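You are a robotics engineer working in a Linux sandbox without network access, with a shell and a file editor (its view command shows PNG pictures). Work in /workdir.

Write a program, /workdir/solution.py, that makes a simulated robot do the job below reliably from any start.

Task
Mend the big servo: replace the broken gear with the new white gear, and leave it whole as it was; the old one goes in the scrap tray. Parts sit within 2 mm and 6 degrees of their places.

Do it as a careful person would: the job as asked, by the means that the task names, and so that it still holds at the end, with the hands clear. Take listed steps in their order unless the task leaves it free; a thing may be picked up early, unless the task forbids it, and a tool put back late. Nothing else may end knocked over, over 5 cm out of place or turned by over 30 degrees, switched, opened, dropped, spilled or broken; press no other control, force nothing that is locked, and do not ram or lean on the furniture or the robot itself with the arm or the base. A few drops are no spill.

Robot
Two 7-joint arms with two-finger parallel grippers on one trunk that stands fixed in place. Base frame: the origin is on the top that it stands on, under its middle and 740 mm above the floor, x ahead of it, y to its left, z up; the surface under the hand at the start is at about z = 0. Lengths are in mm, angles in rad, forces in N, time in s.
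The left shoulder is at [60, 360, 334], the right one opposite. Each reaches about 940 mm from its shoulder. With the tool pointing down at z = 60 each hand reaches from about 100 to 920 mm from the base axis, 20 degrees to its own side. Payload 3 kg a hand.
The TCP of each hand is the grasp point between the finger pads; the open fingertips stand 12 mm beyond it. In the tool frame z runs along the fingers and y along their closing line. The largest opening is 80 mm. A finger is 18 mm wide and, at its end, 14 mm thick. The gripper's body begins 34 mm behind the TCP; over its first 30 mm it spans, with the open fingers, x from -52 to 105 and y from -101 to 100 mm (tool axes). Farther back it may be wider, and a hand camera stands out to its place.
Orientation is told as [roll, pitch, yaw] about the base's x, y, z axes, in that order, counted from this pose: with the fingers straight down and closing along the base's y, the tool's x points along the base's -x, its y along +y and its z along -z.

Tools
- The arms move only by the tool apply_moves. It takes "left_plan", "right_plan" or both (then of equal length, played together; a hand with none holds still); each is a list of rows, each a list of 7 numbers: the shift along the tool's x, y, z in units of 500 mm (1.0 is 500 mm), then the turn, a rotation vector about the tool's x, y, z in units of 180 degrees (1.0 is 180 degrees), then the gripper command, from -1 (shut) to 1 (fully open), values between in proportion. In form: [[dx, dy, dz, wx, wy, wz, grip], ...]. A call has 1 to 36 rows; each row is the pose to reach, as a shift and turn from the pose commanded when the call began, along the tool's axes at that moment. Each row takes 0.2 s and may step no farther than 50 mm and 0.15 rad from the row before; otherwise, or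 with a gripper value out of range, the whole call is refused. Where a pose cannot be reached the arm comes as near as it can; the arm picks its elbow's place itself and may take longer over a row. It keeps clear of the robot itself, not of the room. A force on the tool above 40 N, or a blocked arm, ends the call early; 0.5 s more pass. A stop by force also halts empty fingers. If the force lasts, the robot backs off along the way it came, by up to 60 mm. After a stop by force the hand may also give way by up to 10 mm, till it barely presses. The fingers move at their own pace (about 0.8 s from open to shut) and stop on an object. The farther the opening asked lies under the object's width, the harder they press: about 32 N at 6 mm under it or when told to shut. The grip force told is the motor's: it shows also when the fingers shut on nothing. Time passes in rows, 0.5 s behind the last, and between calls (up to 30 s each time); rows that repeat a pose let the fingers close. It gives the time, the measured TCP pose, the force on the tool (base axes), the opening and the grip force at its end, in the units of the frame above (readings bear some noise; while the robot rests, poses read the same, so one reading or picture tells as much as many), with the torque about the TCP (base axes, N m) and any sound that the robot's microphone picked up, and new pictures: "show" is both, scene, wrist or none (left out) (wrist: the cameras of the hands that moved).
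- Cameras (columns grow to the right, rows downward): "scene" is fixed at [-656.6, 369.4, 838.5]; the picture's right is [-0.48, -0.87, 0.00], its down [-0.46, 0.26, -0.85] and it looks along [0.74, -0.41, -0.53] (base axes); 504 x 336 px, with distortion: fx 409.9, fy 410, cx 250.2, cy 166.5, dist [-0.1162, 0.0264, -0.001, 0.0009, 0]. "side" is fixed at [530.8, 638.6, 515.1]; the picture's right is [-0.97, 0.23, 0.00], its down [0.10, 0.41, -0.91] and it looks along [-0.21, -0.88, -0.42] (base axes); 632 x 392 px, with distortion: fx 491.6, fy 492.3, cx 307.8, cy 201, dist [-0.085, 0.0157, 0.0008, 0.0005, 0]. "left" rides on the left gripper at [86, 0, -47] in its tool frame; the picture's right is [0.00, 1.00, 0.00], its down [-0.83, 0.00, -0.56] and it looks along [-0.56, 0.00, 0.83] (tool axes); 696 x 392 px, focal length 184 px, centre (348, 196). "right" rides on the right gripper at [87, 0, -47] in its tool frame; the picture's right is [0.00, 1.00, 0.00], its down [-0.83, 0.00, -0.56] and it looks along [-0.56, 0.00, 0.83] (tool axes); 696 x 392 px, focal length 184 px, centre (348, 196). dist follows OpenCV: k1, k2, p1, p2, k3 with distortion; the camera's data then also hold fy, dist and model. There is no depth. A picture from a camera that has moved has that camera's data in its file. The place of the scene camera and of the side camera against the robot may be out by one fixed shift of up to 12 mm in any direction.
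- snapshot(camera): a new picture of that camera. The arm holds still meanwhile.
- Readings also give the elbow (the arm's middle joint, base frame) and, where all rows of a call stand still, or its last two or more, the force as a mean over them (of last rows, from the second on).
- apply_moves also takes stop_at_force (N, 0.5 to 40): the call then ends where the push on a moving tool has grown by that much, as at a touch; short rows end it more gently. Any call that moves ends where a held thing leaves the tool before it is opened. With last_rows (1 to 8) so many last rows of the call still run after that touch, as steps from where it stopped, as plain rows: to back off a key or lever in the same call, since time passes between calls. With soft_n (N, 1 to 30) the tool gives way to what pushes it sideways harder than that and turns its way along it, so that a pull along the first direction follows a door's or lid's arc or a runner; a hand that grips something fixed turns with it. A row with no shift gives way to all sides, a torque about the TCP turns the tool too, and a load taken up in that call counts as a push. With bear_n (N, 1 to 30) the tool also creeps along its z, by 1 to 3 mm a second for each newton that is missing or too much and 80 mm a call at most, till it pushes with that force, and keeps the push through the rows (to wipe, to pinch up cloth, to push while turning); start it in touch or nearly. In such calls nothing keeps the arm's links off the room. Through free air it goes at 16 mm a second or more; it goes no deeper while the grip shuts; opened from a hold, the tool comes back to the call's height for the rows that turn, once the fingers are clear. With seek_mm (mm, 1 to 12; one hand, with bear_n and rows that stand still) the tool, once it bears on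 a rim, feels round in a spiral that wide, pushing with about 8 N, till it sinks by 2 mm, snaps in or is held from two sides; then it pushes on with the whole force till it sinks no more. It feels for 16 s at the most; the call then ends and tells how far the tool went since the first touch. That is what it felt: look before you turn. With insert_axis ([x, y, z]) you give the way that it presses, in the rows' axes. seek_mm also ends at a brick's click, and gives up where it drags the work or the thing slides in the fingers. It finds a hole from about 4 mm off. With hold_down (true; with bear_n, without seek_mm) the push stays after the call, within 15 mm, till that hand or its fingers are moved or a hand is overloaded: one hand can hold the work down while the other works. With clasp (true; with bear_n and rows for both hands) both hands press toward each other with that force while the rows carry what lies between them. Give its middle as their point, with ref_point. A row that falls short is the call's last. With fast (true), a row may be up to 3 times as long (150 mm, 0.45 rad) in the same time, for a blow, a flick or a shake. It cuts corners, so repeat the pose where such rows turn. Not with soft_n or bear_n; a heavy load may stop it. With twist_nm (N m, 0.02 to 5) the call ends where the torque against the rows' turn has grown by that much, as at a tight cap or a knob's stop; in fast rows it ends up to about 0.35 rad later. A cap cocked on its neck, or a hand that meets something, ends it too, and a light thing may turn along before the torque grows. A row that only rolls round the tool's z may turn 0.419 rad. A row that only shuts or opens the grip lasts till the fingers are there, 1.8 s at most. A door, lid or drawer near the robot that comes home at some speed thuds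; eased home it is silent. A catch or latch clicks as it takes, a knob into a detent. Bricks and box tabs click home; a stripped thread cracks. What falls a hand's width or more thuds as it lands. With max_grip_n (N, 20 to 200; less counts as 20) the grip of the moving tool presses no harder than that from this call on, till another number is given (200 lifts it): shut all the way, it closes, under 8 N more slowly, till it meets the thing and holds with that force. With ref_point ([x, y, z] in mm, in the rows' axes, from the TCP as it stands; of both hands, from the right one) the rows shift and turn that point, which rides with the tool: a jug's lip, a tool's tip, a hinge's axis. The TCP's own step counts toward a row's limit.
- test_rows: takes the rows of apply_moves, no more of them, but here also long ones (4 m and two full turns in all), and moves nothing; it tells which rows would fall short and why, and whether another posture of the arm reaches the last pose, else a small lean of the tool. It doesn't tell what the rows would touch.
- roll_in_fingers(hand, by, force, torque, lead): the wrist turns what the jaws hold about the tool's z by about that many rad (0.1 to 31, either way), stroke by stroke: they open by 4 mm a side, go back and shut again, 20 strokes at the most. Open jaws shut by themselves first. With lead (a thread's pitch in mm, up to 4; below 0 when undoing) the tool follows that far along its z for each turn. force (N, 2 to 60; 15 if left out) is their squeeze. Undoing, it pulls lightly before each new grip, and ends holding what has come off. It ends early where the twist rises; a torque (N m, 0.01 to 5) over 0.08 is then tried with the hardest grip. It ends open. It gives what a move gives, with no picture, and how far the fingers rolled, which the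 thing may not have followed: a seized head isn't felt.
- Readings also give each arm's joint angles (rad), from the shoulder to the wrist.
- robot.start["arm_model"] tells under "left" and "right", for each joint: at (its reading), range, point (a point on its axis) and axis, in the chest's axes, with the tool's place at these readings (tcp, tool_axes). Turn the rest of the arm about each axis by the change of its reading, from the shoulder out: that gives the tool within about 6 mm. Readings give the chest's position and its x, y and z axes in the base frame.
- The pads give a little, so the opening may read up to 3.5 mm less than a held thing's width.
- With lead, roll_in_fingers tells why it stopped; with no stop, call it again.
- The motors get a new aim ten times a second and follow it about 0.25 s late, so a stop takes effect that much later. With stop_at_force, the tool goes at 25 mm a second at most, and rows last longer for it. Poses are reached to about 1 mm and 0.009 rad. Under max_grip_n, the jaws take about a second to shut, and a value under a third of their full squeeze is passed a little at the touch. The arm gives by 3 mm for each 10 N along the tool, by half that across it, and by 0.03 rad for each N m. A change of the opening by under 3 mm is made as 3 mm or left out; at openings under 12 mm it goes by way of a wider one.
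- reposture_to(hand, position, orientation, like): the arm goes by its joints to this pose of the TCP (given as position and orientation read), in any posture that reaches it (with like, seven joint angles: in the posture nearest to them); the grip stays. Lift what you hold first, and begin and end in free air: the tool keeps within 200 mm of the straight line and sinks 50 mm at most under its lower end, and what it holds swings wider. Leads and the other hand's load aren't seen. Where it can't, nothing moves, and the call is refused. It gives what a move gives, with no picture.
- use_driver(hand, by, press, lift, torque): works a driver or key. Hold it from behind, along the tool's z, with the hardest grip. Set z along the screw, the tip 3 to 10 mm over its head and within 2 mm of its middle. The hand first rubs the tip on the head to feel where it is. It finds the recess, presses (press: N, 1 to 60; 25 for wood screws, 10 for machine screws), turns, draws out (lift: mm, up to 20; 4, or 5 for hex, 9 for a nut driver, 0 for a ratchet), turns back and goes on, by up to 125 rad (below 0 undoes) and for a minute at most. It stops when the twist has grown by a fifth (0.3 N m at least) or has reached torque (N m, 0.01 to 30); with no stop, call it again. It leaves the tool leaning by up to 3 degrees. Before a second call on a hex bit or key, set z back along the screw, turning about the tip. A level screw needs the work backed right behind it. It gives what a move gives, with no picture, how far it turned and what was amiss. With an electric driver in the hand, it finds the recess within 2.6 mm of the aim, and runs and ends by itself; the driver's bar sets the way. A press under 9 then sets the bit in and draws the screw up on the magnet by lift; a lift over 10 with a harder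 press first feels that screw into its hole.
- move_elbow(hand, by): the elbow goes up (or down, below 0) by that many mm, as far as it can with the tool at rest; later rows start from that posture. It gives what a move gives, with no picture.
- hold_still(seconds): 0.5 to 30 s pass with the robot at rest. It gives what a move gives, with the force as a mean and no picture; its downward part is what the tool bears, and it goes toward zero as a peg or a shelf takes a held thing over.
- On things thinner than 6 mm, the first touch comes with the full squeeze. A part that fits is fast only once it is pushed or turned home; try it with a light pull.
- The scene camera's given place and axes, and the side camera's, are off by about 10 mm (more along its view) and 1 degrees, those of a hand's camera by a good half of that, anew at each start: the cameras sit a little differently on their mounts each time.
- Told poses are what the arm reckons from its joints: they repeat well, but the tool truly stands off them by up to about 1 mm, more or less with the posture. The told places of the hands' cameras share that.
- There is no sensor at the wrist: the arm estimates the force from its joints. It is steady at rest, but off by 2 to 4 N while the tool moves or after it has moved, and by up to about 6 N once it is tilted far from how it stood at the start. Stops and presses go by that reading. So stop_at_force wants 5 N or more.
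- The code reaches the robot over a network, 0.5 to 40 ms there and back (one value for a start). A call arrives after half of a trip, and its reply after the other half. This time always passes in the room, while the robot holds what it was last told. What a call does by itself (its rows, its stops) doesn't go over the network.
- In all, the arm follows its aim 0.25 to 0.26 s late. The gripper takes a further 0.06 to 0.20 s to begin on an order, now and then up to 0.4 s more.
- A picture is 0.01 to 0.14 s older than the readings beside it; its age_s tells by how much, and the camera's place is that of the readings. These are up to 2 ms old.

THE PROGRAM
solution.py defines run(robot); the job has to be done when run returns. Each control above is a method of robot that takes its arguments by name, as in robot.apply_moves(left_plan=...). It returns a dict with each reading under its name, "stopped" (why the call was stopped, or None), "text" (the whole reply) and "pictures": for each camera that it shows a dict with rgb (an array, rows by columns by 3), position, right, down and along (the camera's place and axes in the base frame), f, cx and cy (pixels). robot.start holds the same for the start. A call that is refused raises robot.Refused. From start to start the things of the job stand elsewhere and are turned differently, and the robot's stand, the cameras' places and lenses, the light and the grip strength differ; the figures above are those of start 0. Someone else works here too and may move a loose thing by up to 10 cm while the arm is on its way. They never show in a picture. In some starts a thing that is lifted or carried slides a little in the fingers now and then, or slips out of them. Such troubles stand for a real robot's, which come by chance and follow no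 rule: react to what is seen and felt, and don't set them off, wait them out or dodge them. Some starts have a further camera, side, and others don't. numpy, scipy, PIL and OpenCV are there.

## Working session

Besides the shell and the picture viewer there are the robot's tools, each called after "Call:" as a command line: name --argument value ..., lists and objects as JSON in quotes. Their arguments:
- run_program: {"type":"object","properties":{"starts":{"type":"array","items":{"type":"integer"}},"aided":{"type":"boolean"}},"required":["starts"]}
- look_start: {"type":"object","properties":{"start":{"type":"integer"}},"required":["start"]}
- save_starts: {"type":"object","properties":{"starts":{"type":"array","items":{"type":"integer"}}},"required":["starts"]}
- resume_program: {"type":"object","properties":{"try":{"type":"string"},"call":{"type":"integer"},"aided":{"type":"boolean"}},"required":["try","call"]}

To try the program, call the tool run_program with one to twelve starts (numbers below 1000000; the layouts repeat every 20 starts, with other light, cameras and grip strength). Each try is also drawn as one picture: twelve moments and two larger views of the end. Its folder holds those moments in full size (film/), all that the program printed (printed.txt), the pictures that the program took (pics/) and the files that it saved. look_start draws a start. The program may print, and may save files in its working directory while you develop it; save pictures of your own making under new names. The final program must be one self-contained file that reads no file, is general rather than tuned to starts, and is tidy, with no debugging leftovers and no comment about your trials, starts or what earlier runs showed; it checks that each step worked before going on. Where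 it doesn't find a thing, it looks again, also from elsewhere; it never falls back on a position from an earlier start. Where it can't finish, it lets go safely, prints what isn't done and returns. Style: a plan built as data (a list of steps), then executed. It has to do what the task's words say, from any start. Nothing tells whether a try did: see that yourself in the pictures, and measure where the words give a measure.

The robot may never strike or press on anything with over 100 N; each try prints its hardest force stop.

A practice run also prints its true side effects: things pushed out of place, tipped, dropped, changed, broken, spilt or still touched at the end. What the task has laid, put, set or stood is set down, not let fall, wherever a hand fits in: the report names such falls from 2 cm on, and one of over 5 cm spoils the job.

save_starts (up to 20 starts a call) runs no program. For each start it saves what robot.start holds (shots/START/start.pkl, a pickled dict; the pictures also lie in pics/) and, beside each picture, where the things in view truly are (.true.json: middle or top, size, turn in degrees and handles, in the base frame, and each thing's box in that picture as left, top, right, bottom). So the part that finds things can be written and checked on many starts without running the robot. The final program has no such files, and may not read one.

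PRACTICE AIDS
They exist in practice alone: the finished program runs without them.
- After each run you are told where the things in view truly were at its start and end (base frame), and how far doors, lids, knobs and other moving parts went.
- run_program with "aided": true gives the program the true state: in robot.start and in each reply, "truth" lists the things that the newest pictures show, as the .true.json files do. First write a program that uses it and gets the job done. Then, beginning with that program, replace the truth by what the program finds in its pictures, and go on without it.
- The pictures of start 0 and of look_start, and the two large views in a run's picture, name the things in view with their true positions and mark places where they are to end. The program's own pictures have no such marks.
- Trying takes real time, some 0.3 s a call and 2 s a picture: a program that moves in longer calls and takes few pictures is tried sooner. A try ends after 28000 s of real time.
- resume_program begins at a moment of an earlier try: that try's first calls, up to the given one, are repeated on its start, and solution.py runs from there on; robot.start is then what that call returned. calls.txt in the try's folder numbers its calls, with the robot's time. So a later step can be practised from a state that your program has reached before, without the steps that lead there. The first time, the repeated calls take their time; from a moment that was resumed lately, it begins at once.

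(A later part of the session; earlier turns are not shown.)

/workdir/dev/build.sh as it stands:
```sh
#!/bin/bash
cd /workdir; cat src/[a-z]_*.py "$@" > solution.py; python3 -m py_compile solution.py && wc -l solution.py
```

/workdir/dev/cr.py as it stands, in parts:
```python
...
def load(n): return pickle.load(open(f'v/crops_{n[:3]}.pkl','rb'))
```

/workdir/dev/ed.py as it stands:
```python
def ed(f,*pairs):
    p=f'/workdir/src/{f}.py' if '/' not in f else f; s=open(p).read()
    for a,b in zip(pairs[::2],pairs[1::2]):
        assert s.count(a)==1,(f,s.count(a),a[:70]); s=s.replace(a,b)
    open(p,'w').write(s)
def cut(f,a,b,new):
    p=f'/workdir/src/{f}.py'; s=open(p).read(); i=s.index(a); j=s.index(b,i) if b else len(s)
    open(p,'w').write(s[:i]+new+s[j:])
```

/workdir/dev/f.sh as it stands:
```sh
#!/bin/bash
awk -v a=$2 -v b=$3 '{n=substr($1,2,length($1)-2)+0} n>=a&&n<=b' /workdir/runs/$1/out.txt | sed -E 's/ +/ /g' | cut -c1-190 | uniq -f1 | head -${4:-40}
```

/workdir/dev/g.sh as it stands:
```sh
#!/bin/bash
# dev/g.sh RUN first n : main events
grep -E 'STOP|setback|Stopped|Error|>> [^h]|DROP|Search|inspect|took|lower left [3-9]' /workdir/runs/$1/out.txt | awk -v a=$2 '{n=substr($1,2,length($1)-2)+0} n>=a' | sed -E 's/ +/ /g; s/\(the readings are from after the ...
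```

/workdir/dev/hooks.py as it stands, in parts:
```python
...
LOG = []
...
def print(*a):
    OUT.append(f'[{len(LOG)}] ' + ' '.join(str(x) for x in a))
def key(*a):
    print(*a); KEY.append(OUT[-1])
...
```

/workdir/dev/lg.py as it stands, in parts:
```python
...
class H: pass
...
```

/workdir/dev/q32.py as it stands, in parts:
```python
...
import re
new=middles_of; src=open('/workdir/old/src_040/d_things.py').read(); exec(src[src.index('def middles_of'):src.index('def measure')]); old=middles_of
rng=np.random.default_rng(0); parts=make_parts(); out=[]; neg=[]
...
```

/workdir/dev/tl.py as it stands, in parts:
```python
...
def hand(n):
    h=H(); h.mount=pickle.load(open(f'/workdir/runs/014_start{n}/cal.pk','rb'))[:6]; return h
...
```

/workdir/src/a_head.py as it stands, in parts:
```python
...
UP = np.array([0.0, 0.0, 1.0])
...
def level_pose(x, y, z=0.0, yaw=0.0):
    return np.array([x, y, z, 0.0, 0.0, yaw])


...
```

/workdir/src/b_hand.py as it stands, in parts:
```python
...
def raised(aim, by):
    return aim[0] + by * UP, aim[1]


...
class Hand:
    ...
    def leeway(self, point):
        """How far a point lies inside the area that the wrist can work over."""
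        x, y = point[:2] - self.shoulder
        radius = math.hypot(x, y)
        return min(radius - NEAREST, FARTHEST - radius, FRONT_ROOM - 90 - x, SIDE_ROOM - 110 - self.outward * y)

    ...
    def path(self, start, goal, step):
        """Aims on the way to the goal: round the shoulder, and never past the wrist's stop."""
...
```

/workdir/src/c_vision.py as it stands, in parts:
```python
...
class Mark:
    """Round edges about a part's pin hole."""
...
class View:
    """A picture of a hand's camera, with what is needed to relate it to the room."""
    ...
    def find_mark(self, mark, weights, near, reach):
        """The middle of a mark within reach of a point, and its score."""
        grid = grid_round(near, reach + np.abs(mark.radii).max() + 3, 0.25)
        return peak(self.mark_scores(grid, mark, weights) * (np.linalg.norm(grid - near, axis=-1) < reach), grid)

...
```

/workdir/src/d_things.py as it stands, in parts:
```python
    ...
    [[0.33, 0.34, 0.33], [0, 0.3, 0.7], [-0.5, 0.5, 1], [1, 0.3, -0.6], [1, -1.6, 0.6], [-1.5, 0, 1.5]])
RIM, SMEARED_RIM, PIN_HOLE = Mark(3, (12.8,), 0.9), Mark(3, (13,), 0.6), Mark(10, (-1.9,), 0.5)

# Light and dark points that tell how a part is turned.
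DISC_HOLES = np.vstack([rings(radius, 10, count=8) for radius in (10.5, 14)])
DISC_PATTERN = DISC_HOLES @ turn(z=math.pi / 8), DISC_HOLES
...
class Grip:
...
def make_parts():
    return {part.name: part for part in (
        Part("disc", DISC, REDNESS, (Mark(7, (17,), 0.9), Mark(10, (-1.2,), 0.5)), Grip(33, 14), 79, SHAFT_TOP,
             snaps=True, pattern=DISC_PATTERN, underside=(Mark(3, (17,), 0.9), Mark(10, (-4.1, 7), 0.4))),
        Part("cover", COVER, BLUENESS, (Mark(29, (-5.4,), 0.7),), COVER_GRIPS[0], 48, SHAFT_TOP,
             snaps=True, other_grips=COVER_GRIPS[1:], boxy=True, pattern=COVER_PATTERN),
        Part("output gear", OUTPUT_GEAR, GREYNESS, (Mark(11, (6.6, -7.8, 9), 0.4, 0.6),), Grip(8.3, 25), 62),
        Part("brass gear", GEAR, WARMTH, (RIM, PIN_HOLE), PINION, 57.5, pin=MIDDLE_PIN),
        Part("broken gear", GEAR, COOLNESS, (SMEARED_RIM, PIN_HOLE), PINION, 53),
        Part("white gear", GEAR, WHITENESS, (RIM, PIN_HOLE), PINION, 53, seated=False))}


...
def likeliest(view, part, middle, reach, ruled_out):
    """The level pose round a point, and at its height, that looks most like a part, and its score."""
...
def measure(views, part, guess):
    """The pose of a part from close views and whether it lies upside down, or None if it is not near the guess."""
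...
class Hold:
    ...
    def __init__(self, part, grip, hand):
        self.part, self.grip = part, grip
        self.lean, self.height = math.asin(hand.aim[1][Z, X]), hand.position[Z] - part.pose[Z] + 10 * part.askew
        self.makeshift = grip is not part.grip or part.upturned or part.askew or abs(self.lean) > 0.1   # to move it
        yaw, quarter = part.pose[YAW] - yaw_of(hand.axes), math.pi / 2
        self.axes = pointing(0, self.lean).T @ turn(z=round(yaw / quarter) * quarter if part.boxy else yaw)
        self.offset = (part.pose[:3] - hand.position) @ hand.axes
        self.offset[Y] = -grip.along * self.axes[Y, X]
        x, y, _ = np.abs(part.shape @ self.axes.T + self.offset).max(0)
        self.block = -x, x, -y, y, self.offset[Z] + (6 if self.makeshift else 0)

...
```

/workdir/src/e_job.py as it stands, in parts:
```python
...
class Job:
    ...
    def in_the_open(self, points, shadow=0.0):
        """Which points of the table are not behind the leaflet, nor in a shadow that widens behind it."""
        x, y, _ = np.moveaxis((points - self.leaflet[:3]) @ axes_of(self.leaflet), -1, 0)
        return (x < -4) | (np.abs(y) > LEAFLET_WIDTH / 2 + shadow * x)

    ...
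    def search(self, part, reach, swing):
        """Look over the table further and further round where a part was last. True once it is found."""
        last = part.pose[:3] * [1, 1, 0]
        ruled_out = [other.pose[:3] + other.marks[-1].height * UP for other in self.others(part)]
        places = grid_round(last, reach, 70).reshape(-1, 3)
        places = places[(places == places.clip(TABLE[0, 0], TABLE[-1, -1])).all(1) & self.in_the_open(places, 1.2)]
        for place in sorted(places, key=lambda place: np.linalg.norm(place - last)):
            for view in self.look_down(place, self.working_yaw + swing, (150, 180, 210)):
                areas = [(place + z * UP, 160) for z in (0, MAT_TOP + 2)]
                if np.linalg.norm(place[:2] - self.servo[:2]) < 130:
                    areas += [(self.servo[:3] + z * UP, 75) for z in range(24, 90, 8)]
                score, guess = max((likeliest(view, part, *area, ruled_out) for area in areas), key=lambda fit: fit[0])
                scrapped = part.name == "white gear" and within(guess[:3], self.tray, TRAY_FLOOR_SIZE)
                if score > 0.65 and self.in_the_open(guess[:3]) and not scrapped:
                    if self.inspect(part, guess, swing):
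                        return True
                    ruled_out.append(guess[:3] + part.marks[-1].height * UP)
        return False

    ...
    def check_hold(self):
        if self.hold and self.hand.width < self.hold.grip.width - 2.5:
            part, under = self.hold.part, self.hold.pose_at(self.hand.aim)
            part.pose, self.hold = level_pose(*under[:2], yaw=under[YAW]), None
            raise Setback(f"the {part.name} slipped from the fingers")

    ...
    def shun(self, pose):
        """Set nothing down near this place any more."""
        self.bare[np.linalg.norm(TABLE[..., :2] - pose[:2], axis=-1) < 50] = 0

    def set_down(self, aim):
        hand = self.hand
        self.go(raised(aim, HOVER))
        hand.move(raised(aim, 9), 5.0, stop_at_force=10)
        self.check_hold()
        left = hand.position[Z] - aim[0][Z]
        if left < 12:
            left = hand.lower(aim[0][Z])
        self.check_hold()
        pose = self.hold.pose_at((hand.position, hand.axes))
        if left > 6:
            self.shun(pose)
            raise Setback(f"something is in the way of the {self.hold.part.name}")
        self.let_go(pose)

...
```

```bash
cd /workdir; cat > /tmp/p6.py <<'E'
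exec(open('dev/ed.py').read())
ed('d_things','''(Mark(11, (6.6, -7.8, 9), 0.4, 0.6),), Grip(8.3, 25), 62),''','''(BEARING,), Grip(8.3, 25), 62),''',
'''Mark(10, (-1.9,), 0.5)

''','''Mark(10, (-1.9,), 0.5)
BEARING = Mark(11, (-5.5, 6.6, -7.8, 9), 0.4, 0.46)

''')
ed('e_job','self.working_yaw + swing, (150, 180, 210))','self.working_yaw + swing, (110, 150, 180, 210))')
E
python3 /tmp/p6.py; cat > dev/q47.py <<'E'
exec(open('dev/lg.py').read())
import os
part=make_parts()['output gear']; pos=[]; neg=[]
for d in sorted(glob.glob('runs/0[34]*_start*')):
    if not os.path.exists(d+'/log.pkl') or d[5:8] in('030','031','042','043','044'): continue
    L=pickle.load(open(d+'/log.pkl','rb'))
    for i,e in enumerate(L):
        if 'sits' not in e['stack'] or not e['pictures']: continue
        h=H(); h.mount=e['mount']; p=e['pictures']['right']; v=View({**p,'rgb':cv2.imdecode(p['rgb'],-1)},h)
        T={t['name']:t for t in e.get('truth') or [] if 'centre' in t}; home=e['homes']['output gear']; mid=home[:3]+11*UP
        near=lambda n: n in T and np.linalg.norm(np.array(T[n]['centre'][:2])-home[:2])<25
        if near('gear cover'): continue
        q,s=v.find_mark(part.marks[0],part.weights,mid,6); (pos if near('output gear') else neg).append((s,np.linalg.norm(q-mid)))
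pos,neg=np.array(pos),np.array(neg)
print('pos',len(pos),np.percentile(pos,[0,5,50,100],axis=0).T.round(2)); print('neg',len(neg),np.percentile(neg[:,0],[50,95,100]).round(2), np.sort(neg[neg[:,1]<2,0])[-5:].round(2))
E
python3 dev/q47.py; cat dev/q32.py dev/q33.py
```

```text
pos 73 [[0.69 0.79 1.02 1.7 ]
 [0.01 0.07 0.3  0.94]]
neg 146 [0.24 0.33 0.39] [0.25 0.25 0.26 0.27 0.27]
# measure() old vs new on all logged close-view pairs, also on wrong parts and on rejected guesses
exec(open('/workdir/dev/lg.py').read())
import re
new=middles_of; src=open('/workdir/old/src_040/d_things.py').read(); exec(src[src.index('def middles_of'):src.index('def measure')]); old=middles_of
rng=np.random.default_rng(0); parts=make_parts(); out=[]; neg=[]
runs=sorted(d.split('/')[-2] for d in glob.glob('/workdir/runs/0[234]*/log.pkl') if int(d.split('/')[-2][:3])>=25)[int(sys.argv[1])::2]
def both(V,part,guess):
    global middles_of
    r=[]
    for middles_of in (old,new): r.append(measure(V,part,guess))
    return r
for run in runs:
    L=pickle.load(open(f'/workdir/runs/{run}/log.pkl','rb')); E=[(i,e) for i,e in enumerate(L) if e['pictures'] and 'inspect' in e['stack']]
    rej={int(m[1]):(m[2],[float(a) for a in m[3].split()]) for m in re.finditer(r'\[(\d+)\]   inspect (.*) False guess \(([-\d. ]+)\|',open(f'/workdir/runs/{run}/out.txt').read())}
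    for (i,a),(k,b) in zip(E[::2],E[1::2]):
        V=[]
        for e in (a,b):
            p=e['pictures']['right']; h=H(); h.mount=e['mount']; V.append(View({**p,'rgb':cv2.imdecode(p['rgb'],-1)},h))
        T={t['name']:t for t in b.get('truth') or [] if 'centre' in t}; T0={t['name']:t for t in a.get('truth') or [] if 'centre' in t}
        mid=(V[0].camera()[0]+V[1].camera()[0])/2
        if k+1 in rej:
            n,g=rej[k+1]; t=T.get(NAMES.get(n,n)); neg.append((run,k+1,n,g,t and (t['centre'],t['tilt']),both(V,parts[n],level_pose(*g))))
        for n,part in parts.items():
            t=T.get(NAMES.get(n,n))
            if not t or T0.get(t['name'],{}).get('centre')!=t['centre']: continue
            c=np.array(t['centre'],float); z=t['foot_top_z'][0]
            if part.boxy: c[:2]+=17*np.array([math.cos(math.radians(t['yaw'])),math.sin(math.radians(t['yaw']))])
            if np.linalg.norm(c[:2]-mid[:2])>26 or z>20 or 35<t['tilt']<170 or (part.boxy and t['tilt']>10): continue
            for dz in (0,-6,8):
                guess=level_pose(*c[:2]+rng.uniform(-2,2,2),z+dz)
                out.append((run,k+1,n,t['tilt'],np.r_[c[:2],z],dz,both(V,part,guess)))
pickle.dump((out,neg),open(f'/workdir/v/pairs{sys.argv[1]}.pkl','wb'))
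import pickle,numpy as np
(a,b),(c,d)=(pickle.load(open(f'/workdir/v/pairs{i}.pkl','rb')) for i in (0,1)); o=a+c; neg=b+d
for n in sorted({x[2] for x in o}):
  for cls,f in (('flat',lambda t:t<10),('tilt',lambda t:10<=t<40),('flip',lambda t:t>160)):
    for dz in (0,-6,8):
      X=[x for x in o if x[2]==n and f(x[3]) and x[5]==dz]
      if not X or (cls=='flip' and dz): continue
      s=f'{n[:6]} {cls} {dz} n={len(X)}'
      for w in (0,1):
        G=[(x,x[6][w]) for x in X if x[6][w]]
        e=np.array([r[0][:3]-x[4] for x,r in G]); tl=np.array([np.degrees(np.hypot(*r[0][3:5]))-x[3]%180 for x,r in G])
        s+=' | fail %d up %d xy %.2f/%.1f z %.1f..%.1f tilt %.0f'%(len(X)-len(G),sum(r[1] for x,r in G),np.hypot(e[:,0],e[:,1]).mean(),np.hypot(e[:,0],e[:,1]).max(),e[:,2].min(),e[:,2].max(),abs(tl).max())
      print(s)
print(len(neg),'rejected guesses; now accepted:')
for x in neg:
    if x[5][1]: print(x[:5],x[5][1][0].round(1),x[5][1][1],'old' if x[5][0] else '')
```

```bash
cd /workdir; cat > dev/q48.py <<'E'
exec(open('/workdir/dev/lg.py').read())
rng=np.random.default_rng(0); part=make_parts()['output gear']; out=[]; neg=[]; OLD=Mark(11,(6.6,-7.8,9),.4,.6)
for run in sorted(d.split('/')[-2] for d in glob.glob('/workdir/runs/0[234]*/log.pkl') if int(d.split('/')[-2][:3])>=25):
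    L=pickle.load(open(f'/workdir/runs/{run}/log.pkl','rb')); E=[(i,e) for i,e in enumerate(L) if e['pictures'] and 'inspect' in e['stack']]
    for (i,a),(k,b) in zip(E[::2],E[1::2]):
        def views():
            V=[]
            for e in (a,b):
                p=e['pictures']['right']; h=H(); h.mount=e['mount']; V.append(View({**p,'rgb':cv2.imdecode(p['rgb'],-1)},h))
            return V
        t,t0=({t['name']:t for t in e.get('truth') or [] if 'centre' in t}.get('output gear') for e in (a,b))
        mid=(np.array(a['pictures']['right']['position'])+b['pictures']['right']['position'])/2
        if t and t0 and t['centre']==t0['centre'] and t['tilt']<3 and t['foot_top_z'][0]<20 and np.linalg.norm(np.array(t['centre'][:2])-mid[:2])<40:
            V=views(); c=np.r_[t['centre'][:2],t['foot_top_z'][0]]; g=level_pose(*c+rng.uniform(-3,3,3)); r=[]
            for part.marks in ((OLD,),(BEARING,)):
                m=measure(V,part,g); r.append(m[0][:3]-c if m else np.full(3,np.nan))
            out.append(r)
        elif rng.random()<0.15 and (not t or np.linalg.norm(np.array(t['centre'][:2])-mid[:2])>50):
            V=views(); part.marks=(BEARING,); part.pose=level_pose(0,0); s,g=likeliest(V[0],part,mid*[1,1,0],35,[]); neg.append((s,measure(V,part,g) is not None))
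o=np.array(out); print(len(o))
for w in (0,1): e=o[:,w]; print('fail',np.isnan(e[:,0]).sum(),'xy',np.nanpercentile(np.hypot(e[:,0],e[:,1]),[50,95,100]).round(2),'z',np.nanpercentile(e[:,2],[0,5,50,95,100]).round(2))
print('diff',np.nanpercentile(np.abs(o[:,0]-o[:,1]),[50,95,100],axis=0).round(2).tolist())
neg=np.array(neg); print('neg',len(neg),neg[:,1].sum(),np.percentile(neg[:,0],[50,95,100]).round(2))
E
time python3 dev/q48.py
```

```text
221
fail 2 xy [0.67 1.39 2.19] z [-2.28 -0.69  0.21  1.08  1.67]
fail 1 xy [0.67 1.37 2.19] z [-2.34 -0.76  0.12  0.97  1.51]
diff [[0.01, 0.01, 0.12], [0.04, 0.03, 0.37], [0.11, 0.16, 1.41]]
neg 280 1.0 [0.26 0.42 0.68]
real	1m16.764s
user	1m11.345s
sys	0m3.372s
```

```bash
cd /workdir; sed -i 's/^            out.append(r)/            out.append(r)\n            if np.isnan(r[1][0]) or np.isnan(r[0][0]): print("fail",run,k+1,c,g[:3].round(1),r,[v.find_mark(BEARING,part.weights,c+11*UP,4)[1].round(2) for v in V])/; s/neg.append((s,measure(V,part,g) is not None))/neg.append((s,measure(V,part,g) is not None)); neg[-1][1] and print("neg",run,k+1,g.round(1),s,t)/' dev/q48.py; python3 dev/q48.py | head -4 | cut -c1-330
```

```text
fail 028_start217 290 [300.  20.   0.] [3.028e+02 2.060e+01 1.000e-01] [array([nan, nan, nan]), array([nan, nan, nan])] [np.float64(0.02), np.float64(0.03)]
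neg 043_start242 147 [253.2 -18.3   0.    0.    0.    0. ] 0.530634046284702 {'name': 'output gear', 'centre': [203.0, -17.0, 74.0], 'size': [26.0, 26.0, 23.0], 'yaw': -90.0, 'tilt': 0, 'foot_top_z': [62.0, 86.0]}
fail 045_start251 145 [180. -39.   0.] [178.7 -39.5  -1.9] [array([nan, nan, nan]), array([-0.04042233, -1.07351846, -0.28659804])] [np.float64(0.79), np.float64(1.05)]
221
```

```bash
cd /workdir; cat > dev/lose.py <<'E'

# ======== practice: forget where parts lie ========
import random
_locate = Job.locate
LOST = []
def locate(self, part, expected=True):
    f = sys._getframe(1)
    if f.f_code.co_name == 'fetch' and part.name not in LOST and part.pose[Z] < 30:
        LOST.append(part.name)
        rnd = random.Random(int(self.rec.start['pictures']['right']['rgb'].sum()) + len(LOST))
        for _ in range(50):
            a, d = rnd.uniform(0, 6.28), rnd.uniform(50, 100)
            pose = part.pose + level_pose(d * math.cos(a), d * math.sin(a))
            if self.in_the_open(pose[:3], 1.2) and np.linalg.norm(pose[:2] - self.servo[:2]) > 70 and self.hands['right'].leeway(pose[:3]) > 10 and pose[X] > 100: break
        part.pose = pose; n = len(LOG)
        _locate(self, part, expected)
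        key('   >> LOST', part.name, round(d), 'pics', sum(e['call'] == 'snapshot' for e in LOG[n:]))
        return
    _locate(self, part, expected)
Job.locate = locate
E
dev/build.sh dev/hooks.py dev/lose.py
```

```text
1464 solution.py
```

Call:
run_program --starts '[251,261,263,264,265,266,267,269]' --aided true

```text
start 251: the program ran to its end; ended at 591 s after 653 calls; force stops 0; side effects: none; picture: runs/046_start251/film.png
truly, at the start (base frame, mm): white gear middle [254.0, 210.0, 11.0], turned -113.0 degrees; gear cover middle [253.0, 50.0, 63.0], turned -90.0 degrees; servo disc middle [253.0, 33.0, 84.0], turned -90.0 degrees; scrap tray top [317.0, -134.0, 4.0], turned -78.0 degrees; servo leaflet middle [519.0, -68.0, 133.0], turned -101.0 degrees; number three rib middle [454.0, 476.0, 18.0], turned 180.0 degrees; number six rib middle [487.0, 483.0, 18.0], turned -180.0 degrees; number one rib middle [388.0, 471.0, 18.0], turned 180.0 degrees; number eight rib middle [421.0, 487.0, 18.0], turned -180.0 degrees; number five rib middle [355.0, 480.0, 18.0], turned -180.0 degrees; number nine rib middle [322.0, 489.0, 18.0], turned -180.0 degrees; number two rib middle [289.0, 474.0, 18.0], turned -180.0 degrees
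truly, at the end (base frame, mm): white gear middle [253.0, 33.0, 58.0], turned -106.0 degrees; gear cover middle [253.0, 50.0, 63.0], turned -90.0 degrees; servo disc middle [253.0, 33.0, 84.0], turned -90.0 degrees; broken gear middle [318.0, -135.0, 9.0], turned -163.0 degrees; scrap tray top [317.0, -134.0, 4.0], turned -78.0 degrees
calls 496 cpu 19 setbacks 0 | [496] The servo is mended.

start 261: the program ran to its end; ended at 647 s after 675 calls; force stops 0; side effects: none; picture: runs/046_start261/film.png
truly, at the start (base frame, mm): white gear middle [263.0, 184.0, 11.0], turned -80.0 degrees; gear cover middle [253.0, 50.0, 63.0], turned -90.0 degrees; servo disc middle [253.0, 33.0, 84.0], turned -90.0 degrees; scrap tray top [256.0, -77.0, 4.0], turned 177.0 degrees; servo leaflet middle [539.0, 26.0, 133.0], turned -98.0 degrees; number six rib middle [487.0, 483.0, 18.0], turned -180.0 degrees; number three rib middle [454.0, 476.0, 18.0], turned 180.0 degrees; number eight rib middle [421.0, 487.0, 18.0], turned -180.0 degrees; number one rib middle [388.0, 471.0, 18.0], turned 180.0 degrees; number five rib middle [355.0, 480.0, 18.0], turned -180.0 degrees
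truly, at the end (base frame, mm): white gear middle [253.0, 33.0, 58.0], turned -27.0 degrees; gear cover middle [253.0, 50.0, 63.0], turned -90.0 degrees; servo disc middle [253.0, 33.0, 84.0], turned -90.0 degrees; broken gear middle [257.0, -77.0, 9.0], turned -93.0 degrees; scrap tray top [256.0, -77.0, 4.0], turned 177.0 degrees
calls 514 cpu 21 setbacks 1 | [514] The servo is mended.

start 263: the program ran to its end; ended at 593 s after 651 calls; force stops 0; side effects: none; picture: runs/046_start263/film.png
truly, at the start (base frame, mm): white gear middle [257.0, 193.0, 11.0], turned -97.0 degrees; gear cover middle [253.0, 50.0, 63.0], turned -90.0 degrees; servo disc middle [253.0, 33.0, 84.0], turned -90.0 degrees; scrap tray top [229.0, -176.0, 4.0], turned -102.0 degrees; servo leaflet middle [535.0, 104.0, 133.0], turned -81.0 degrees; number three rib middle [454.0, 476.0, 18.0], turned -180.0 degrees; number six rib middle [487.0, 483.0, 18.0], turned -180.0 degrees; number one rib middle [388.0, 472.0, 18.0], turned -180.0 degrees; number eight rib middle [421.0, 487.0, 18.0], turned -180.0 degrees; number five rib middle [355.0, 481.0, 18.0], turned -180.0 degrees; scrap tray middle [229.0, -176.0, 10.0], turned -102.0 degrees; number nine rib middle [322.0, 490.0, 18.0], turned -180.0 degrees; number two rib middle [289.0, 474.0, 18.0], turned -180.0 degrees
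truly, at the end (base frame, mm): white gear middle [253.0, 33.0, 58.0], turned -36.0 degrees; gear cover middle [253.0, 50.0, 63.0], turned -90.0 degrees; servo disc middle [253.0, 33.0, 84.0], turned -90.0 degrees; broken gear middle [220.0, -174.0, 9.0], turned -16.0 degrees; scrap tray top [229.0, -176.0, 4.0], turned -102.0 degrees
calls 492 cpu 23 setbacks 0 | [492] The servo is mended.

start 264: the program ran to its end; ended at 611 s after 634 calls; force stops 0; side effects: none; picture: runs/046_start264/film.png
truly, at the start (base frame, mm): white gear middle [265.0, 225.0, 11.0], turned -60.0 degrees; gear cover middle [253.0, 50.0, 63.0], turned -90.0 degrees; servo disc middle [253.0, 33.0, 84.0], turned -90.0 degrees; scrap tray top [313.0, -121.0, 4.0], turned -91.0 degrees; servo leaflet middle [544.0, 106.0, 133.0], turned -105.0 degrees; number three rib middle [454.0, 476.0, 18.0], turned 180.0 degrees; number one rib middle [388.0, 471.0, 18.0], turned 180.0 degrees; number six rib middle [487.0, 483.0, 18.0], turned -180.0 degrees; number eight rib middle [421.0, 487.0, 18.0], turned -180.0 degrees; number five rib middle [355.0, 480.0, 18.0], turned -180.0 degrees; number nine rib middle [322.0, 489.0, 18.0], turned -180.0 degrees; number two rib middle [289.0, 474.0, 18.0], turned -180.0 degrees; number seven rib middle [256.0, 485.0, 18.0], turned -180.0 degrees
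truly, at the end (base frame, mm): white gear middle [253.0, 33.0, 58.0], turned -5.0 degrees; gear cover middle [253.0, 50.0, 63.0], turned -90.0 degrees; servo disc middle [253.0, 33.0, 84.0], turned -90.0 degrees; scrap tray top [313.0, -121.0, 4.0], turned -91.0 degrees; servo leaflet middle [544.0, 106.0, 133.0], turned -105.0 degrees
calls 487 cpu 20 setbacks 0 | [487] The servo is mended.

start 265: the program ran to its end; ended at 227 s after 221 calls; force stops 0; side effects: none; picture: runs/046_start265/film.png
truly, at the start (base frame, mm): white gear middle [228.0, 162.0, 11.0], turned -97.0 degrees; gear cover middle [253.0, 0.0, 63.0], turned -90.0 degrees; servo disc middle [253.0, -17.0, 84.0], turned -90.0 degrees; scrap tray top [173.0, -209.0, 4.0], turned -80.0 degrees; servo leaflet middle [531.0, -56.0, 133.0], turned -104.0 degrees; number six rib middle [487.0, 433.0, 18.0], turned -180.0 degrees
truly, at the end (base frame, mm): white gear middle [228.0, 162.0, 11.0], turned -97.0 degrees; brass gear middle [253.0, 2.0, 63.0], turned -90.0 degrees; output gear middle [253.0, -17.0, 74.0], turned -90.0 degrees; gear cover middle [39.0, 138.0, 15.0], turned 59.0 degrees; servo disc middle [160.0, 119.0, 5.0], turned -90.0 degrees; scrap tray top [173.0, -209.0, 4.0], turned -80.0 degrees; number six rib middle [487.0, 433.0, 18.0], turned -180.0 degrees
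calls 162 cpu 9 setbacks 6 | [156]   let go (48.7 154.6 8.5 | 0 0 -120.8)

start 266: the program ran to its end; ended at 588 s after 626 calls; force stops 0; side effects: none; picture: runs/046_start266/film.png
truly, at the start (base frame, mm): white gear middle [257.0, 199.0, 11.0], turned -99.0 degrees; gear cover middle [253.0, 50.0, 63.0], turned -90.0 degrees; servo disc middle [253.0, 33.0, 84.0], turned -90.0 degrees; scrap tray top [273.0, -93.0, 4.0], turned -106.0 degrees; servo leaflet middle [518.0, -78.0, 133.0], turned -71.0 degrees; number three rib middle [454.0, 476.0, 18.0], turned 180.0 degrees; number six rib middle [487.0, 483.0, 18.0], turned -180.0 degrees; number one rib middle [388.0, 471.0, 18.0], turned 180.0 degrees; number eight rib middle [421.0, 487.0, 18.0], turned -180.0 degrees; number five rib middle [355.0, 480.0, 18.0], turned -180.0 degrees; number nine rib middle [322.0, 489.0, 18.0], turned -180.0 degrees
truly, at the end (base frame, mm): white gear middle [253.0, 33.0, 58.0], turned -32.0 degrees; gear cover middle [253.0, 50.0, 63.0], turned -90.0 degrees; servo disc middle [253.0, 33.0, 84.0], turned -90.0 degrees; broken gear middle [273.0, -93.0, 9.0], turned -46.0 degrees; scrap tray top [273.0, -93.0, 4.0], turned -106.0 degrees
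calls 486 cpu 18 setbacks 0 | [486] The servo is mended.

start 267: the program ran to its end; ended at 717 s after 731 calls; force stops 0; side effects: none; picture: runs/046_start267/film.png
truly, at the start (base frame, mm): white gear middle [232.0, 224.0, 15.0], turned -97.0 degrees; gear cover middle [253.0, 50.0, 63.0], turned -90.0 degrees; servo disc middle [253.0, 33.0, 84.0], turned -90.0 degrees; scrap tray top [289.0, -88.0, 4.0], turned 107.0 degrees; servo leaflet middle [527.0, -9.0, 133.0], turned -87.0 degrees; number six rib middle [487.0, 483.0, 18.0], turned -180.0 degrees; number three rib middle [454.0, 476.0, 18.0], turned -180.0 degrees
truly, at the end (base frame, mm): white gear middle [253.0, 33.0, 58.0], turned -96.0 degrees; gear cover middle [253.0, 50.0, 63.0], turned -90.0 degrees; servo disc middle [253.0, 33.0, 84.0], turned -90.0 degrees; broken gear middle [289.0, -88.0, 9.0], turned -28.0 degrees; scrap tray top [289.0, -88.0, 4.0], turned 107.0 degrees
calls 561 cpu 20 setbacks 0 | [561] The servo is mended.

start 269: the program ran to its end; ended at 696 s after 720 calls; force stops 0; side effects: none; picture: runs/046_start269/film.png
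truly, at the start (base frame, mm): white gear middle [255.0, 143.0, 15.0], turned -65.0 degrees; gear cover middle [203.0, 0.0, 63.0], turned -90.0 degrees; servo disc middle [203.0, -17.0, 84.0], turned -90.0 degrees; scrap tray top [148.0, -212.0, 4.0], turned -78.0 degrees; servo leaflet middle [460.0, -32.0, 133.0], turned -96.0 degrees
truly, at the end (base frame, mm): white gear middle [203.0, -17.0, 58.0], turned -65.0 degrees; gear cover middle [203.0, 0.0, 63.0], turned -90.0 degrees; servo disc middle [203.0, -17.0, 84.0], turned -90.0 degrees; broken gear middle [149.0, -213.0, 9.0], turned -138.0 degrees; scrap tray top [148.0, -212.0, 4.0], turned -78.0 degrees
calls 551 cpu 25 setbacks 1 | [551] The servo is mended.
```

```bash
cd /workdir; dev/f.sh 046_start265 70 165 40; grep -h LOST runs/046_*/out.txt | awk '{print $NF}' | sort -n | uniq -c | tr '\n' ';'; grep -h 'Search' runs/046_*/out.txt
```

```text
[71] let go (160.1 119.5 0.6 | 0 0 90.0)
[76] inspect disc True (160.2 119.6 0.7 | 0 0 90.5) true (160 119 0 | 0 -90)
[76] take_off cover
[92] >> heard: pop
[93] took cover right w 31.5 [17.2 -0. 24.2]
[95] SLID gear cover [ 0.3 0.7 10.2 0. ] -> [ 0.2 0.3 18.4 0. ] tilt 0 tcp [300.3, -139.8, 33.4] w 31.8 take_off/set_down/move/play
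[98] lower left 8.8 [ 300.1 -139.9 33.1] [-0.8 0.3 0.2]
[98] setback: something is in the way of the cover
[106] lower left 8.7 [340.3 -99.4 33. ] [-0.7 0.8 -0.2]
[106] setback: something is in the way of the cover
[113] lower left 8.9 [379.8 40.4 33.1] [ 0. -0.1 1.4]
[113] setback: something is in the way of the cover
[121] lower left 8.6 [ 360.4 -359.4 33. ] [-0.9 0.1 0.1]
[121] setback: something is in the way of the cover
[132] lower left 8.8 [ 420.1 -360.3 33. ] [ 0. -0.3 1.3]
[132] setback: something is in the way of the cover
[142] lower left 8.8 [ 99.7 180.1 33.2] [-0.6 -1.2 0.6]
[142] setback: something is in the way of the cover
[142] Stopped: too many setbacks. Not done: take the cover off; take the output gear off; take the brass gear off; put the broken gear in the tray; put the white gear on; put the brass gear 
[144] test 4 (row 2: the arm would meet the other arm
[144] test 15 (row 14: the arm would meet the robot's body
[144] test 4 (row 2: the arm would meet the other arm
[144] test 17 (row 16: the arm would meet the robot's body
[144] test 12 (row 6: the arm would meet the robot's body
[144] test 11 (row 6: the arm would meet the robot's body
[147] SLID gear cover [ 0.2 0.3 18.4 0. ] -> [-2.5 -0.3 18.7 0. ] tilt 0 tcp [39.6, 140.0, 58.7] w 31.2 _run_module_as_main/_run_code/run/run/recover/set_down/go/travel/play
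[151] lower left 8.6 [ 40.3 139.8 32.9] [0.6 0.6 1.2]
[154] lower left 8.6 [ 40.3 140. 32.8] [0.7 0.7 1.3]
[156] let go (48.7 154.6 8.5 | 0 0 -120.8)
     19 5;      2 6;     12 7;      1 9;      1 12;
```

```bash
cd /workdir; python3 - <<'E'
import re,glob,numpy as np
for f in sorted(glob.glob('runs/0[2-4]*/out.txt')):
    r=int(f[5:8])
    if r<24 or r in (28,29,30,31,42,43,44): continue
    for l in open(f):
        m=re.match(r'\[(\d+)\]\s+SLID (.*?) \[(.*?)\] -> \[(.*?)\] tilt (\S+) tcp (.*?) w (\S+) (.*)',l)
        if m and float(m[7])>5:
            a,b=(np.array(m[i].split(),float) for i in (3,4)); d=b-a
            if np.abs(d[:3]).max()<20 and np.abs(d[:3]).max()>1.5 and not(abs(d[3])>3 and 'white' in m[2]): print(f[5:-8],m[1],m[2][:10],d.round(1),m[7],m[8][:40])
E
```

```text
024_start9 89 gear cover [-0.5  0.4  3.1  0. ] 31.1 take_off/set_down/go/travel/play
024_start9 450 servo disc [-0.1  0.8  5.   0.3] 32.5 put_on/go/travel/play
025_start101 325 gear cover [-0.1 -0.2  1.6  0. ] 31.4 put_on/feel_on/settle/move/play
025_start103 270 brass gear [ 1.8 -0.7  0.1  0. ] 10.4 put_on/go/travel/play
025_start104 431 gear cover [ 1.4 -0.2  3.4  0. ] 31.3 put_on/go/travel/play
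025_start114 86 gear cover [ 0.2 -0.2  3.3  0. ] 31.4 take_off/set_down/go/travel/play
025_start114 305 output gea [-0.2  0.7  3.8  2.3] 6.0 put_on/fetch/set_down/go/travel/play
025_start114 382 gear cover [0.2 0.3 2.6 0. ] 31.4 put_on/go/travel/play
026_start107 381 gear cover [0.6 0.3 1.6 0. ] 31.2 put_on/feel_on/lower/rise/move/play
026_start112 336 output gea [ 0.6 -1.1  2.1  0.3] 8.1 put_on/feel_on/settle/move/play
026_start113 440 gear cover [-1.7  0.   0.3  0. ] 31.4 put_on/feel_on/lower/rise/move/play
026_start118 213 white gear [1.8 1.1 0.7 0. ] 10.6 put_on/feel_on/settle/move/play
026_start118 295 output gea [ 0.2 -1.8  0.7  0. ] 8.2 put_on/feel_on/settle/move/play
026_start129 78 gear cover [-2.  -0.5  0.   0. ] 31.6 take_off/set_down/go/travel/play
026_start129 213 white gear [ 1.9  1.2 -0.1 -0.3] 24.1 put_on/fetch/set_down/go/travel/play
026_start129 386 gear cover [1.9 0.8 0.2 0. ] 31.6 put_on/go/travel/raise_elbow
026_start129 454 servo disc [-1.2  1.9  0.1 -0.3] 33.0 put_on/feel_on/settle/move/play
026_start136 214 white gear [-1.  -0.3  1.7  0.7] 24.1 _run_module_as_main/_run_code/run/run/re
027_start118 329 output gea [-0.1 -1.9  0.7  0. ] 8.4 put_on/feel_on/lower/rise/move/play
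027_start118 365 gear cover [ 0.5 -1.   2.2  0.3] 31.4 put_on/go/travel/play
027_start142 87 gear cover [-0.5 -0.1  2.4  0. ] 31.4 take_off/fetch/take/rise/move/play
027_start142 444 servo disc [0.1 0.  2.2 0. ] 32.8 put_on/go/travel/play
027_start153 174 broken gea [ 2.  -0.2  0.6  0.3] 10.2 scrap/set_down/go/travel/play
027_start157 223 white gear [0.1 0.8 2.8 0.7] 10.2 put_on/feel_on/lower/rise/move/play
027_start158 336 gear cover [-1.1 -0.5  1.9  0. ] 31.3 put_on/feel_on/lower/rise/move/play
032_start121 434 gear cover [0.4 0.8 2.2 0. ] 31.7 put_on/fetch/set_down/go/travel/play
032_start125 447 output gea [-1.8 -0.6 -0.3  0. ] 8.5 put_on/feel_on/settle/move/play
032_start125 522 gear cover [ 1.4 -1.1  2.8  0. ] 31.3 put_on/fetch/set_down/go/travel/play
033_start135 208 white gear [-1.7  0.5 -0.2  0. ] 24.3 put_on/fetch/set_down/go/travel/play
033_start137 300 output gea [-1.6  0.5  0.   0. ] 7.8 put_on/feel_on/settle/move/play
033_start144 349 gear cover [-0.4 -0.4  2.2  0. ] 31.3 put_on/go/travel/play
033_start145 299 output gea [ 1.7  0.8 -0.2  0. ] 8.0 put_on/go/travel/play
034_start146 358 gear cover [0.6 0.4 1.6 0. ] 31.1 put_on/feel_on/settle/move/play
034_start148 124 output gea [1.7 0.4 0.1 0. ] 8.1 take_off/set_down/lower/rise/move/play
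034_start148 151 brass gear [1.  1.6 0.1 0. ] 10.1 take_off/set_down/move/play
034_start148 295 brass gear [-2.  -0.9  0.1  0. ] 10.1 put_on/go/travel/play
034_start155 421 gear cover [0.3 0.2 3.  0.3] 31.3 put_on/feel_on/lower/rise/move/play
034_start169 321 brass gear [-0.4  0.2  2.6  0. ] 10.4 put_on/feel_on/settle/move/play
035_start173 350 output gea [-0.3 -0.6  2.1  0. ] 8.2 put_on/fetch/take/rise/move/play
035_start177 149 brass gear [ 0.2 -1.6 -0.5  0. ] 10.5 take_off/set_down/lower/rise/move/play
035_start178 313 output gea [0.9 0.6 3.3 0.7] 6.1 put_on/go/travel/play
035_start179 186 broken gea [-1.7  0.   0.6  0. ] 10.3 scrap/set_down/go/travel/play
037_start302 266 white gear [ 0.2 -0.1  1.9  0.7] 10.2 put_on/feel_on/lower/rise/move/play
037_start306 217 white gear [-0.2  0.6  2.2  0. ] 10.3 put_on/feel_on/settle/move/play
040_start190 413 servo disc [-0.2  1.6 -0.3  0. ] 32.9 put_on/feel_on/settle/move/play
040_start196 94 gear cover [-1.6 -0.1  0.8  0. ] 31.4 take_off/set_down/move/play
040_start196 321 brass gear [ 1.7 -0.4  0.7  0. ] 10.2 put_on/go/travel/play
040_start199 365 gear cover [0.3 0.3 1.7 0. ] 31.3 put_on/feel_on/lower/rise/move/play
040_start312 53 servo disc [0.  0.6 2.7 0. ] 32.5 take_off/set_down/go/travel/play
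041_start186 58 servo disc [0.1 0.1 2.9 0.3] 32.8 take_off/set_down/go/travel/play
045_start255 350 output gea [-0.6 -1.8  1.1  0. ] 8.2 put_on/feel_on/settle/move/play
045_start262 268 white gear [0.2 0.4 2.3 0.7] 10.1 put_on/go/travel/play
046_start263 394 gear cover [ 0.6 -0.7  1.8  0. ] 31.4 put_on/feel_on/lower/rise/move/play
046_start265 95 gear cover [-0.1 -0.4  8.2  0. ] 31.8 take_off/set_down/move/play
046_start265 147 gear cover [-2.7 -0.6  0.3  0. ] 31.2 _run_module_as_main/_run_code/run/run/re
046_start269 99 gear cover [-0.8 -1.6 -0.2  0. ] 31.6 take_off/set_down/lower/rise/move/play
046_start269 521 servo disc [0.2 1.6 1.1 0. ] 32.9 put_on/feel_on/settle/move/play
```

```bash
cd /workdir; cat > /tmp/p7.py <<'E'
exec(open('dev/ed.py').read())
ed('e_job','''        if left > 6:
            self.shun(pose)
''','''        if left > 6 and abs(left - self.hold.early) > 2:    # as early as before: it has slid in the fingers
            self.hold.early = left
            self.shun(pose)
''','self.hand.width < self.hold.grip.width - 2.5','self.hand.width < 0.4 * self.hold.grip.width')
ed('d_things','''        self.part, self.grip = part, grip
''','''        self.part, self.grip = part, grip
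        self.early = 0.0    # by how much it met something too soon when it was last let down
''')
E
python3 /tmp/p7.py; grep -n "def set_down" -A18 src/e_job.py; cat > dev/slide.py <<'E'

# ======== practice: take parts too high, as if they had slid ========
_take2 = Job.take
SLID = []
SLIDES = {'cover': 9.0, 'output gear': 7.0, 'disc': 4.5, 'white gear': 2.5, 'brass gear': 3.0}
def take(self, part, grip, aim, opening):
    tag = part.name, part.seated
    if part.name in SLIDES and tag not in SLID and grip is part.grip:
        SLID.append(tag); by = SLIDES[part.name]
        _take2(self, part, grip, raised(aim, by), opening)
        self.hold.offset[Z] -= by; self.hold.height -= by; self.hold.block = (*self.hold.block[:4], self.hold.block[4] - by)
        key('   >> HIGH', *tag)
    else: _take2(self, part, grip, aim, opening)
Job.take = take
E
dev/build.sh dev/hooks.py dev/slide.py
```

```text
398:    def set_down(self, aim):
399-        hand = self.hand
400-        self.go(raised(aim, HOVER))
401-        hand.move(raised(aim, 9), 5.0, stop_at_force=10)
402-        self.check_hold()
403-        left = hand.position[Z] - aim[0][Z]
404-        if left < 12:
405-            left = hand.lower(aim[0][Z])
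406-        self.check_hold()
407-        pose = self.hold.pose_at((hand.position, hand.axes))
408-        if left > 6 and abs(left - self.hold.early) > 2:    # as early as before: it has slid in the fingers
409-            self.hold.early = left
410-            self.shun(pose)
411-            raise Setback(f"something is in the way of the {self.hold.part.name}")
412-        self.let_go(pose)
413-
414-    def recover(self):
415-        """After a setback: get the fingers clear, and empty."""
416-        hand = self.hand
1460 solution.py
```

Call:
run_program --starts '[268,270,271,272]' --aided true

```text
start 268: the program ran to its end; ended at 722 s after 775 calls; force stops 0; side effects: none; picture: runs/047_start268/film.png
truly, at the start (base frame, mm): white gear middle [217.0, 238.0, 15.0], turned -92.0 degrees; gear cover middle [253.0, 50.0, 63.0], turned -90.0 degrees; servo disc middle [253.0, 33.0, 84.0], turned -90.0 degrees; scrap tray top [268.0, -113.0, 4.0], turned -163.0 degrees; number six rib middle [487.0, 483.0, 18.0], turned -180.0 degrees; number three rib middle [454.0, 476.0, 18.0], turned 180.0 degrees; number eight rib middle [421.0, 487.0, 18.0], turned -180.0 degrees; servo leaflet middle [556.0, -49.0, 133.0], turned -87.0 degrees; number one rib middle [388.0, 471.0, 18.0], turned 180.0 degrees; number five rib middle [355.0, 480.0, 18.0], turned -180.0 degrees; number two rib middle [289.0, 474.0, 18.0], turned -180.0 degrees
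truly, at the end (base frame, mm): white gear middle [253.0, 33.0, 58.0], turned -93.0 degrees; gear cover middle [253.0, 50.0, 63.0], turned -90.0 degrees; servo disc middle [253.0, 33.0, 84.0], turned -90.0 degrees; broken gear middle [268.0, -114.0, 9.0], turned -72.0 degrees; scrap tray top [268.0, -113.0, 4.0], turned -163.0 degrees
calls 616 cpu 15 setbacks 4 | [616] The servo is mended.

start 270: the program ran to its end; ended at 626 s after 726 calls; force stops 0; side effects: none; picture: runs/047_start270/film.png
truly, at the start (base frame, mm): white gear middle [183.0, 217.0, 11.0], turned -105.0 degrees; gear cover middle [203.0, 50.0, 63.0], turned -90.0 degrees; servo disc middle [203.0, 33.0, 84.0], turned -90.0 degrees; scrap tray top [310.0, -43.0, 4.0], turned -68.0 degrees; servo leaflet middle [507.0, -69.0, 133.0], turned -96.0 degrees; number six rib middle [437.0, 483.0, 18.0], turned -180.0 degrees; number three rib middle [404.0, 476.0, 18.0], turned 180.0 degrees; number eight rib middle [371.0, 487.0, 18.0], turned -180.0 degrees; number one rib middle [338.0, 471.0, 18.0], turned 180.0 degrees
truly, at the end (base frame, mm): black gear middle [203.0, 52.0, 53.0], turned -90.0 degrees; white gear middle [203.0, 33.0, 58.0], turned -105.0 degrees; brass gear middle [275.0, 42.0, 5.0], turned 27.0 degrees; gear cover middle [320.0, -180.0, 15.0], turned 179.0 degrees; servo disc middle [321.0, 81.0, 5.0], turned 2.0 degrees; broken gear middle [318.0, -39.0, 9.0], turned -159.0 degrees; scrap tray top [310.0, -43.0, 4.0], turned -68.0 degrees
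calls 481 cpu 31 setbacks 9 | [474] Stopped: too many setbacks. Not done: put the brass gear back; put the output gear back; put the cover back; put the disc back; see that the broken gear is still in the tray; clear the hands

start 271: the program ran to its end; ended at 923 s after 1191 calls; force stops 0; side effects: none; picture: runs/047_start271/film.png
truly, at the start (base frame, mm): white gear middle [254.0, 210.0, 11.0], turned -113.0 degrees; gear cover middle [253.0, 50.0, 63.0], turned -90.0 degrees; servo disc middle [253.0, 33.0, 84.0], turned -90.0 degrees; scrap tray top [317.0, -134.0, 4.0], turned -78.0 degrees; servo leaflet middle [519.0, -68.0, 133.0], turned -101.0 degrees; number three rib middle [454.0, 476.0, 18.0], turned 180.0 degrees; scrap tray middle [317.0, -134.0, 10.0], turned -78.0 degrees; number six rib middle [487.0, 483.0, 18.0], turned -180.0 degrees; number one rib middle [388.0, 471.0, 18.0], turned 180.0 degrees; number eight rib middle [421.0, 487.0, 18.0], turned -180.0 degrees
truly, at the end (base frame, mm): black gear middle [253.0, 52.0, 53.0], turned -90.0 degrees; white gear middle [253.0, 33.0, 58.0], turned -106.0 degrees; brass gear middle [253.0, 52.0, 63.0], turned -90.0 degrees; output gear middle [253.0, 33.0, 74.0], turned -90.0 degrees; ball bearing middle [253.0, 33.0, 70.0], turned -90.0 degrees; gear cover middle [-32.0, 173.0, 15.0], turned -89.0 degrees; servo disc middle [140.0, 140.0, 5.0], turned -61.0 degrees; broken gear middle [317.0, -134.0, 9.0], turned -167.0 degrees; scrap tray top [317.0, -134.0, 4.0], turned -78.0 degrees
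calls 660 cpu 56 setbacks 4 | [656] Stopped: the cover is not to be seen lying flat anywhere. Not done: put the cover back; put the disc back; see that the broken gear is still in the tray; clear the hands

start 272: the program ran to its end; ended at 750 s after 791 calls; force stops 0; side effects: none; picture: runs/047_start272/film.png
truly, at the start (base frame, mm): white gear middle [304.0, 239.0, 15.0], turned -84.0 degrees; gear cover middle [253.0, 50.0, 63.0], turned -90.0 degrees; servo disc middle [253.0, 33.0, 84.0], turned -90.0 degrees; scrap tray top [337.0, -43.0, 4.0], turned -151.0 degrees; servo leaflet middle [537.0, 100.0, 133.0], turned -95.0 degrees; number three rib middle [454.0, 476.0, 18.0], turned -180.0 degrees; number six rib middle [487.0, 483.0, 18.0], turned -180.0 degrees; number one rib middle [388.0, 472.0, 18.0], turned -180.0 degrees; number eight rib middle [421.0, 487.0, 18.0], turned -180.0 degrees; number five rib middle [355.0, 481.0, 18.0], turned -180.0 degrees; number nine rib middle [322.0, 490.0, 18.0], turned -180.0 degrees; number two rib middle [289.0, 474.0, 18.0], turned -180.0 degrees; number seven rib middle [256.0, 485.0, 18.0], turned -180.0 degrees; number four rib middle [223.0, 478.0, 18.0], turned -180.0 degrees; scrap tray middle [337.0, -43.0, 10.0], turned -151.0 degrees
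truly, at the end (base frame, mm): white gear middle [253.0, 33.0, 58.0], turned -84.0 degrees; gear cover middle [253.0, 50.0, 63.0], turned -90.0 degrees; servo disc middle [253.0, 33.0, 84.0], turned -90.0 degrees; broken gear middle [333.0, -36.0, 9.0], turned -47.0 degrees; scrap tray top [337.0, -43.0, 4.0], turned -151.0 degrees
calls 624 cpu 17 setbacks 4 | [624] The servo is mended.
```

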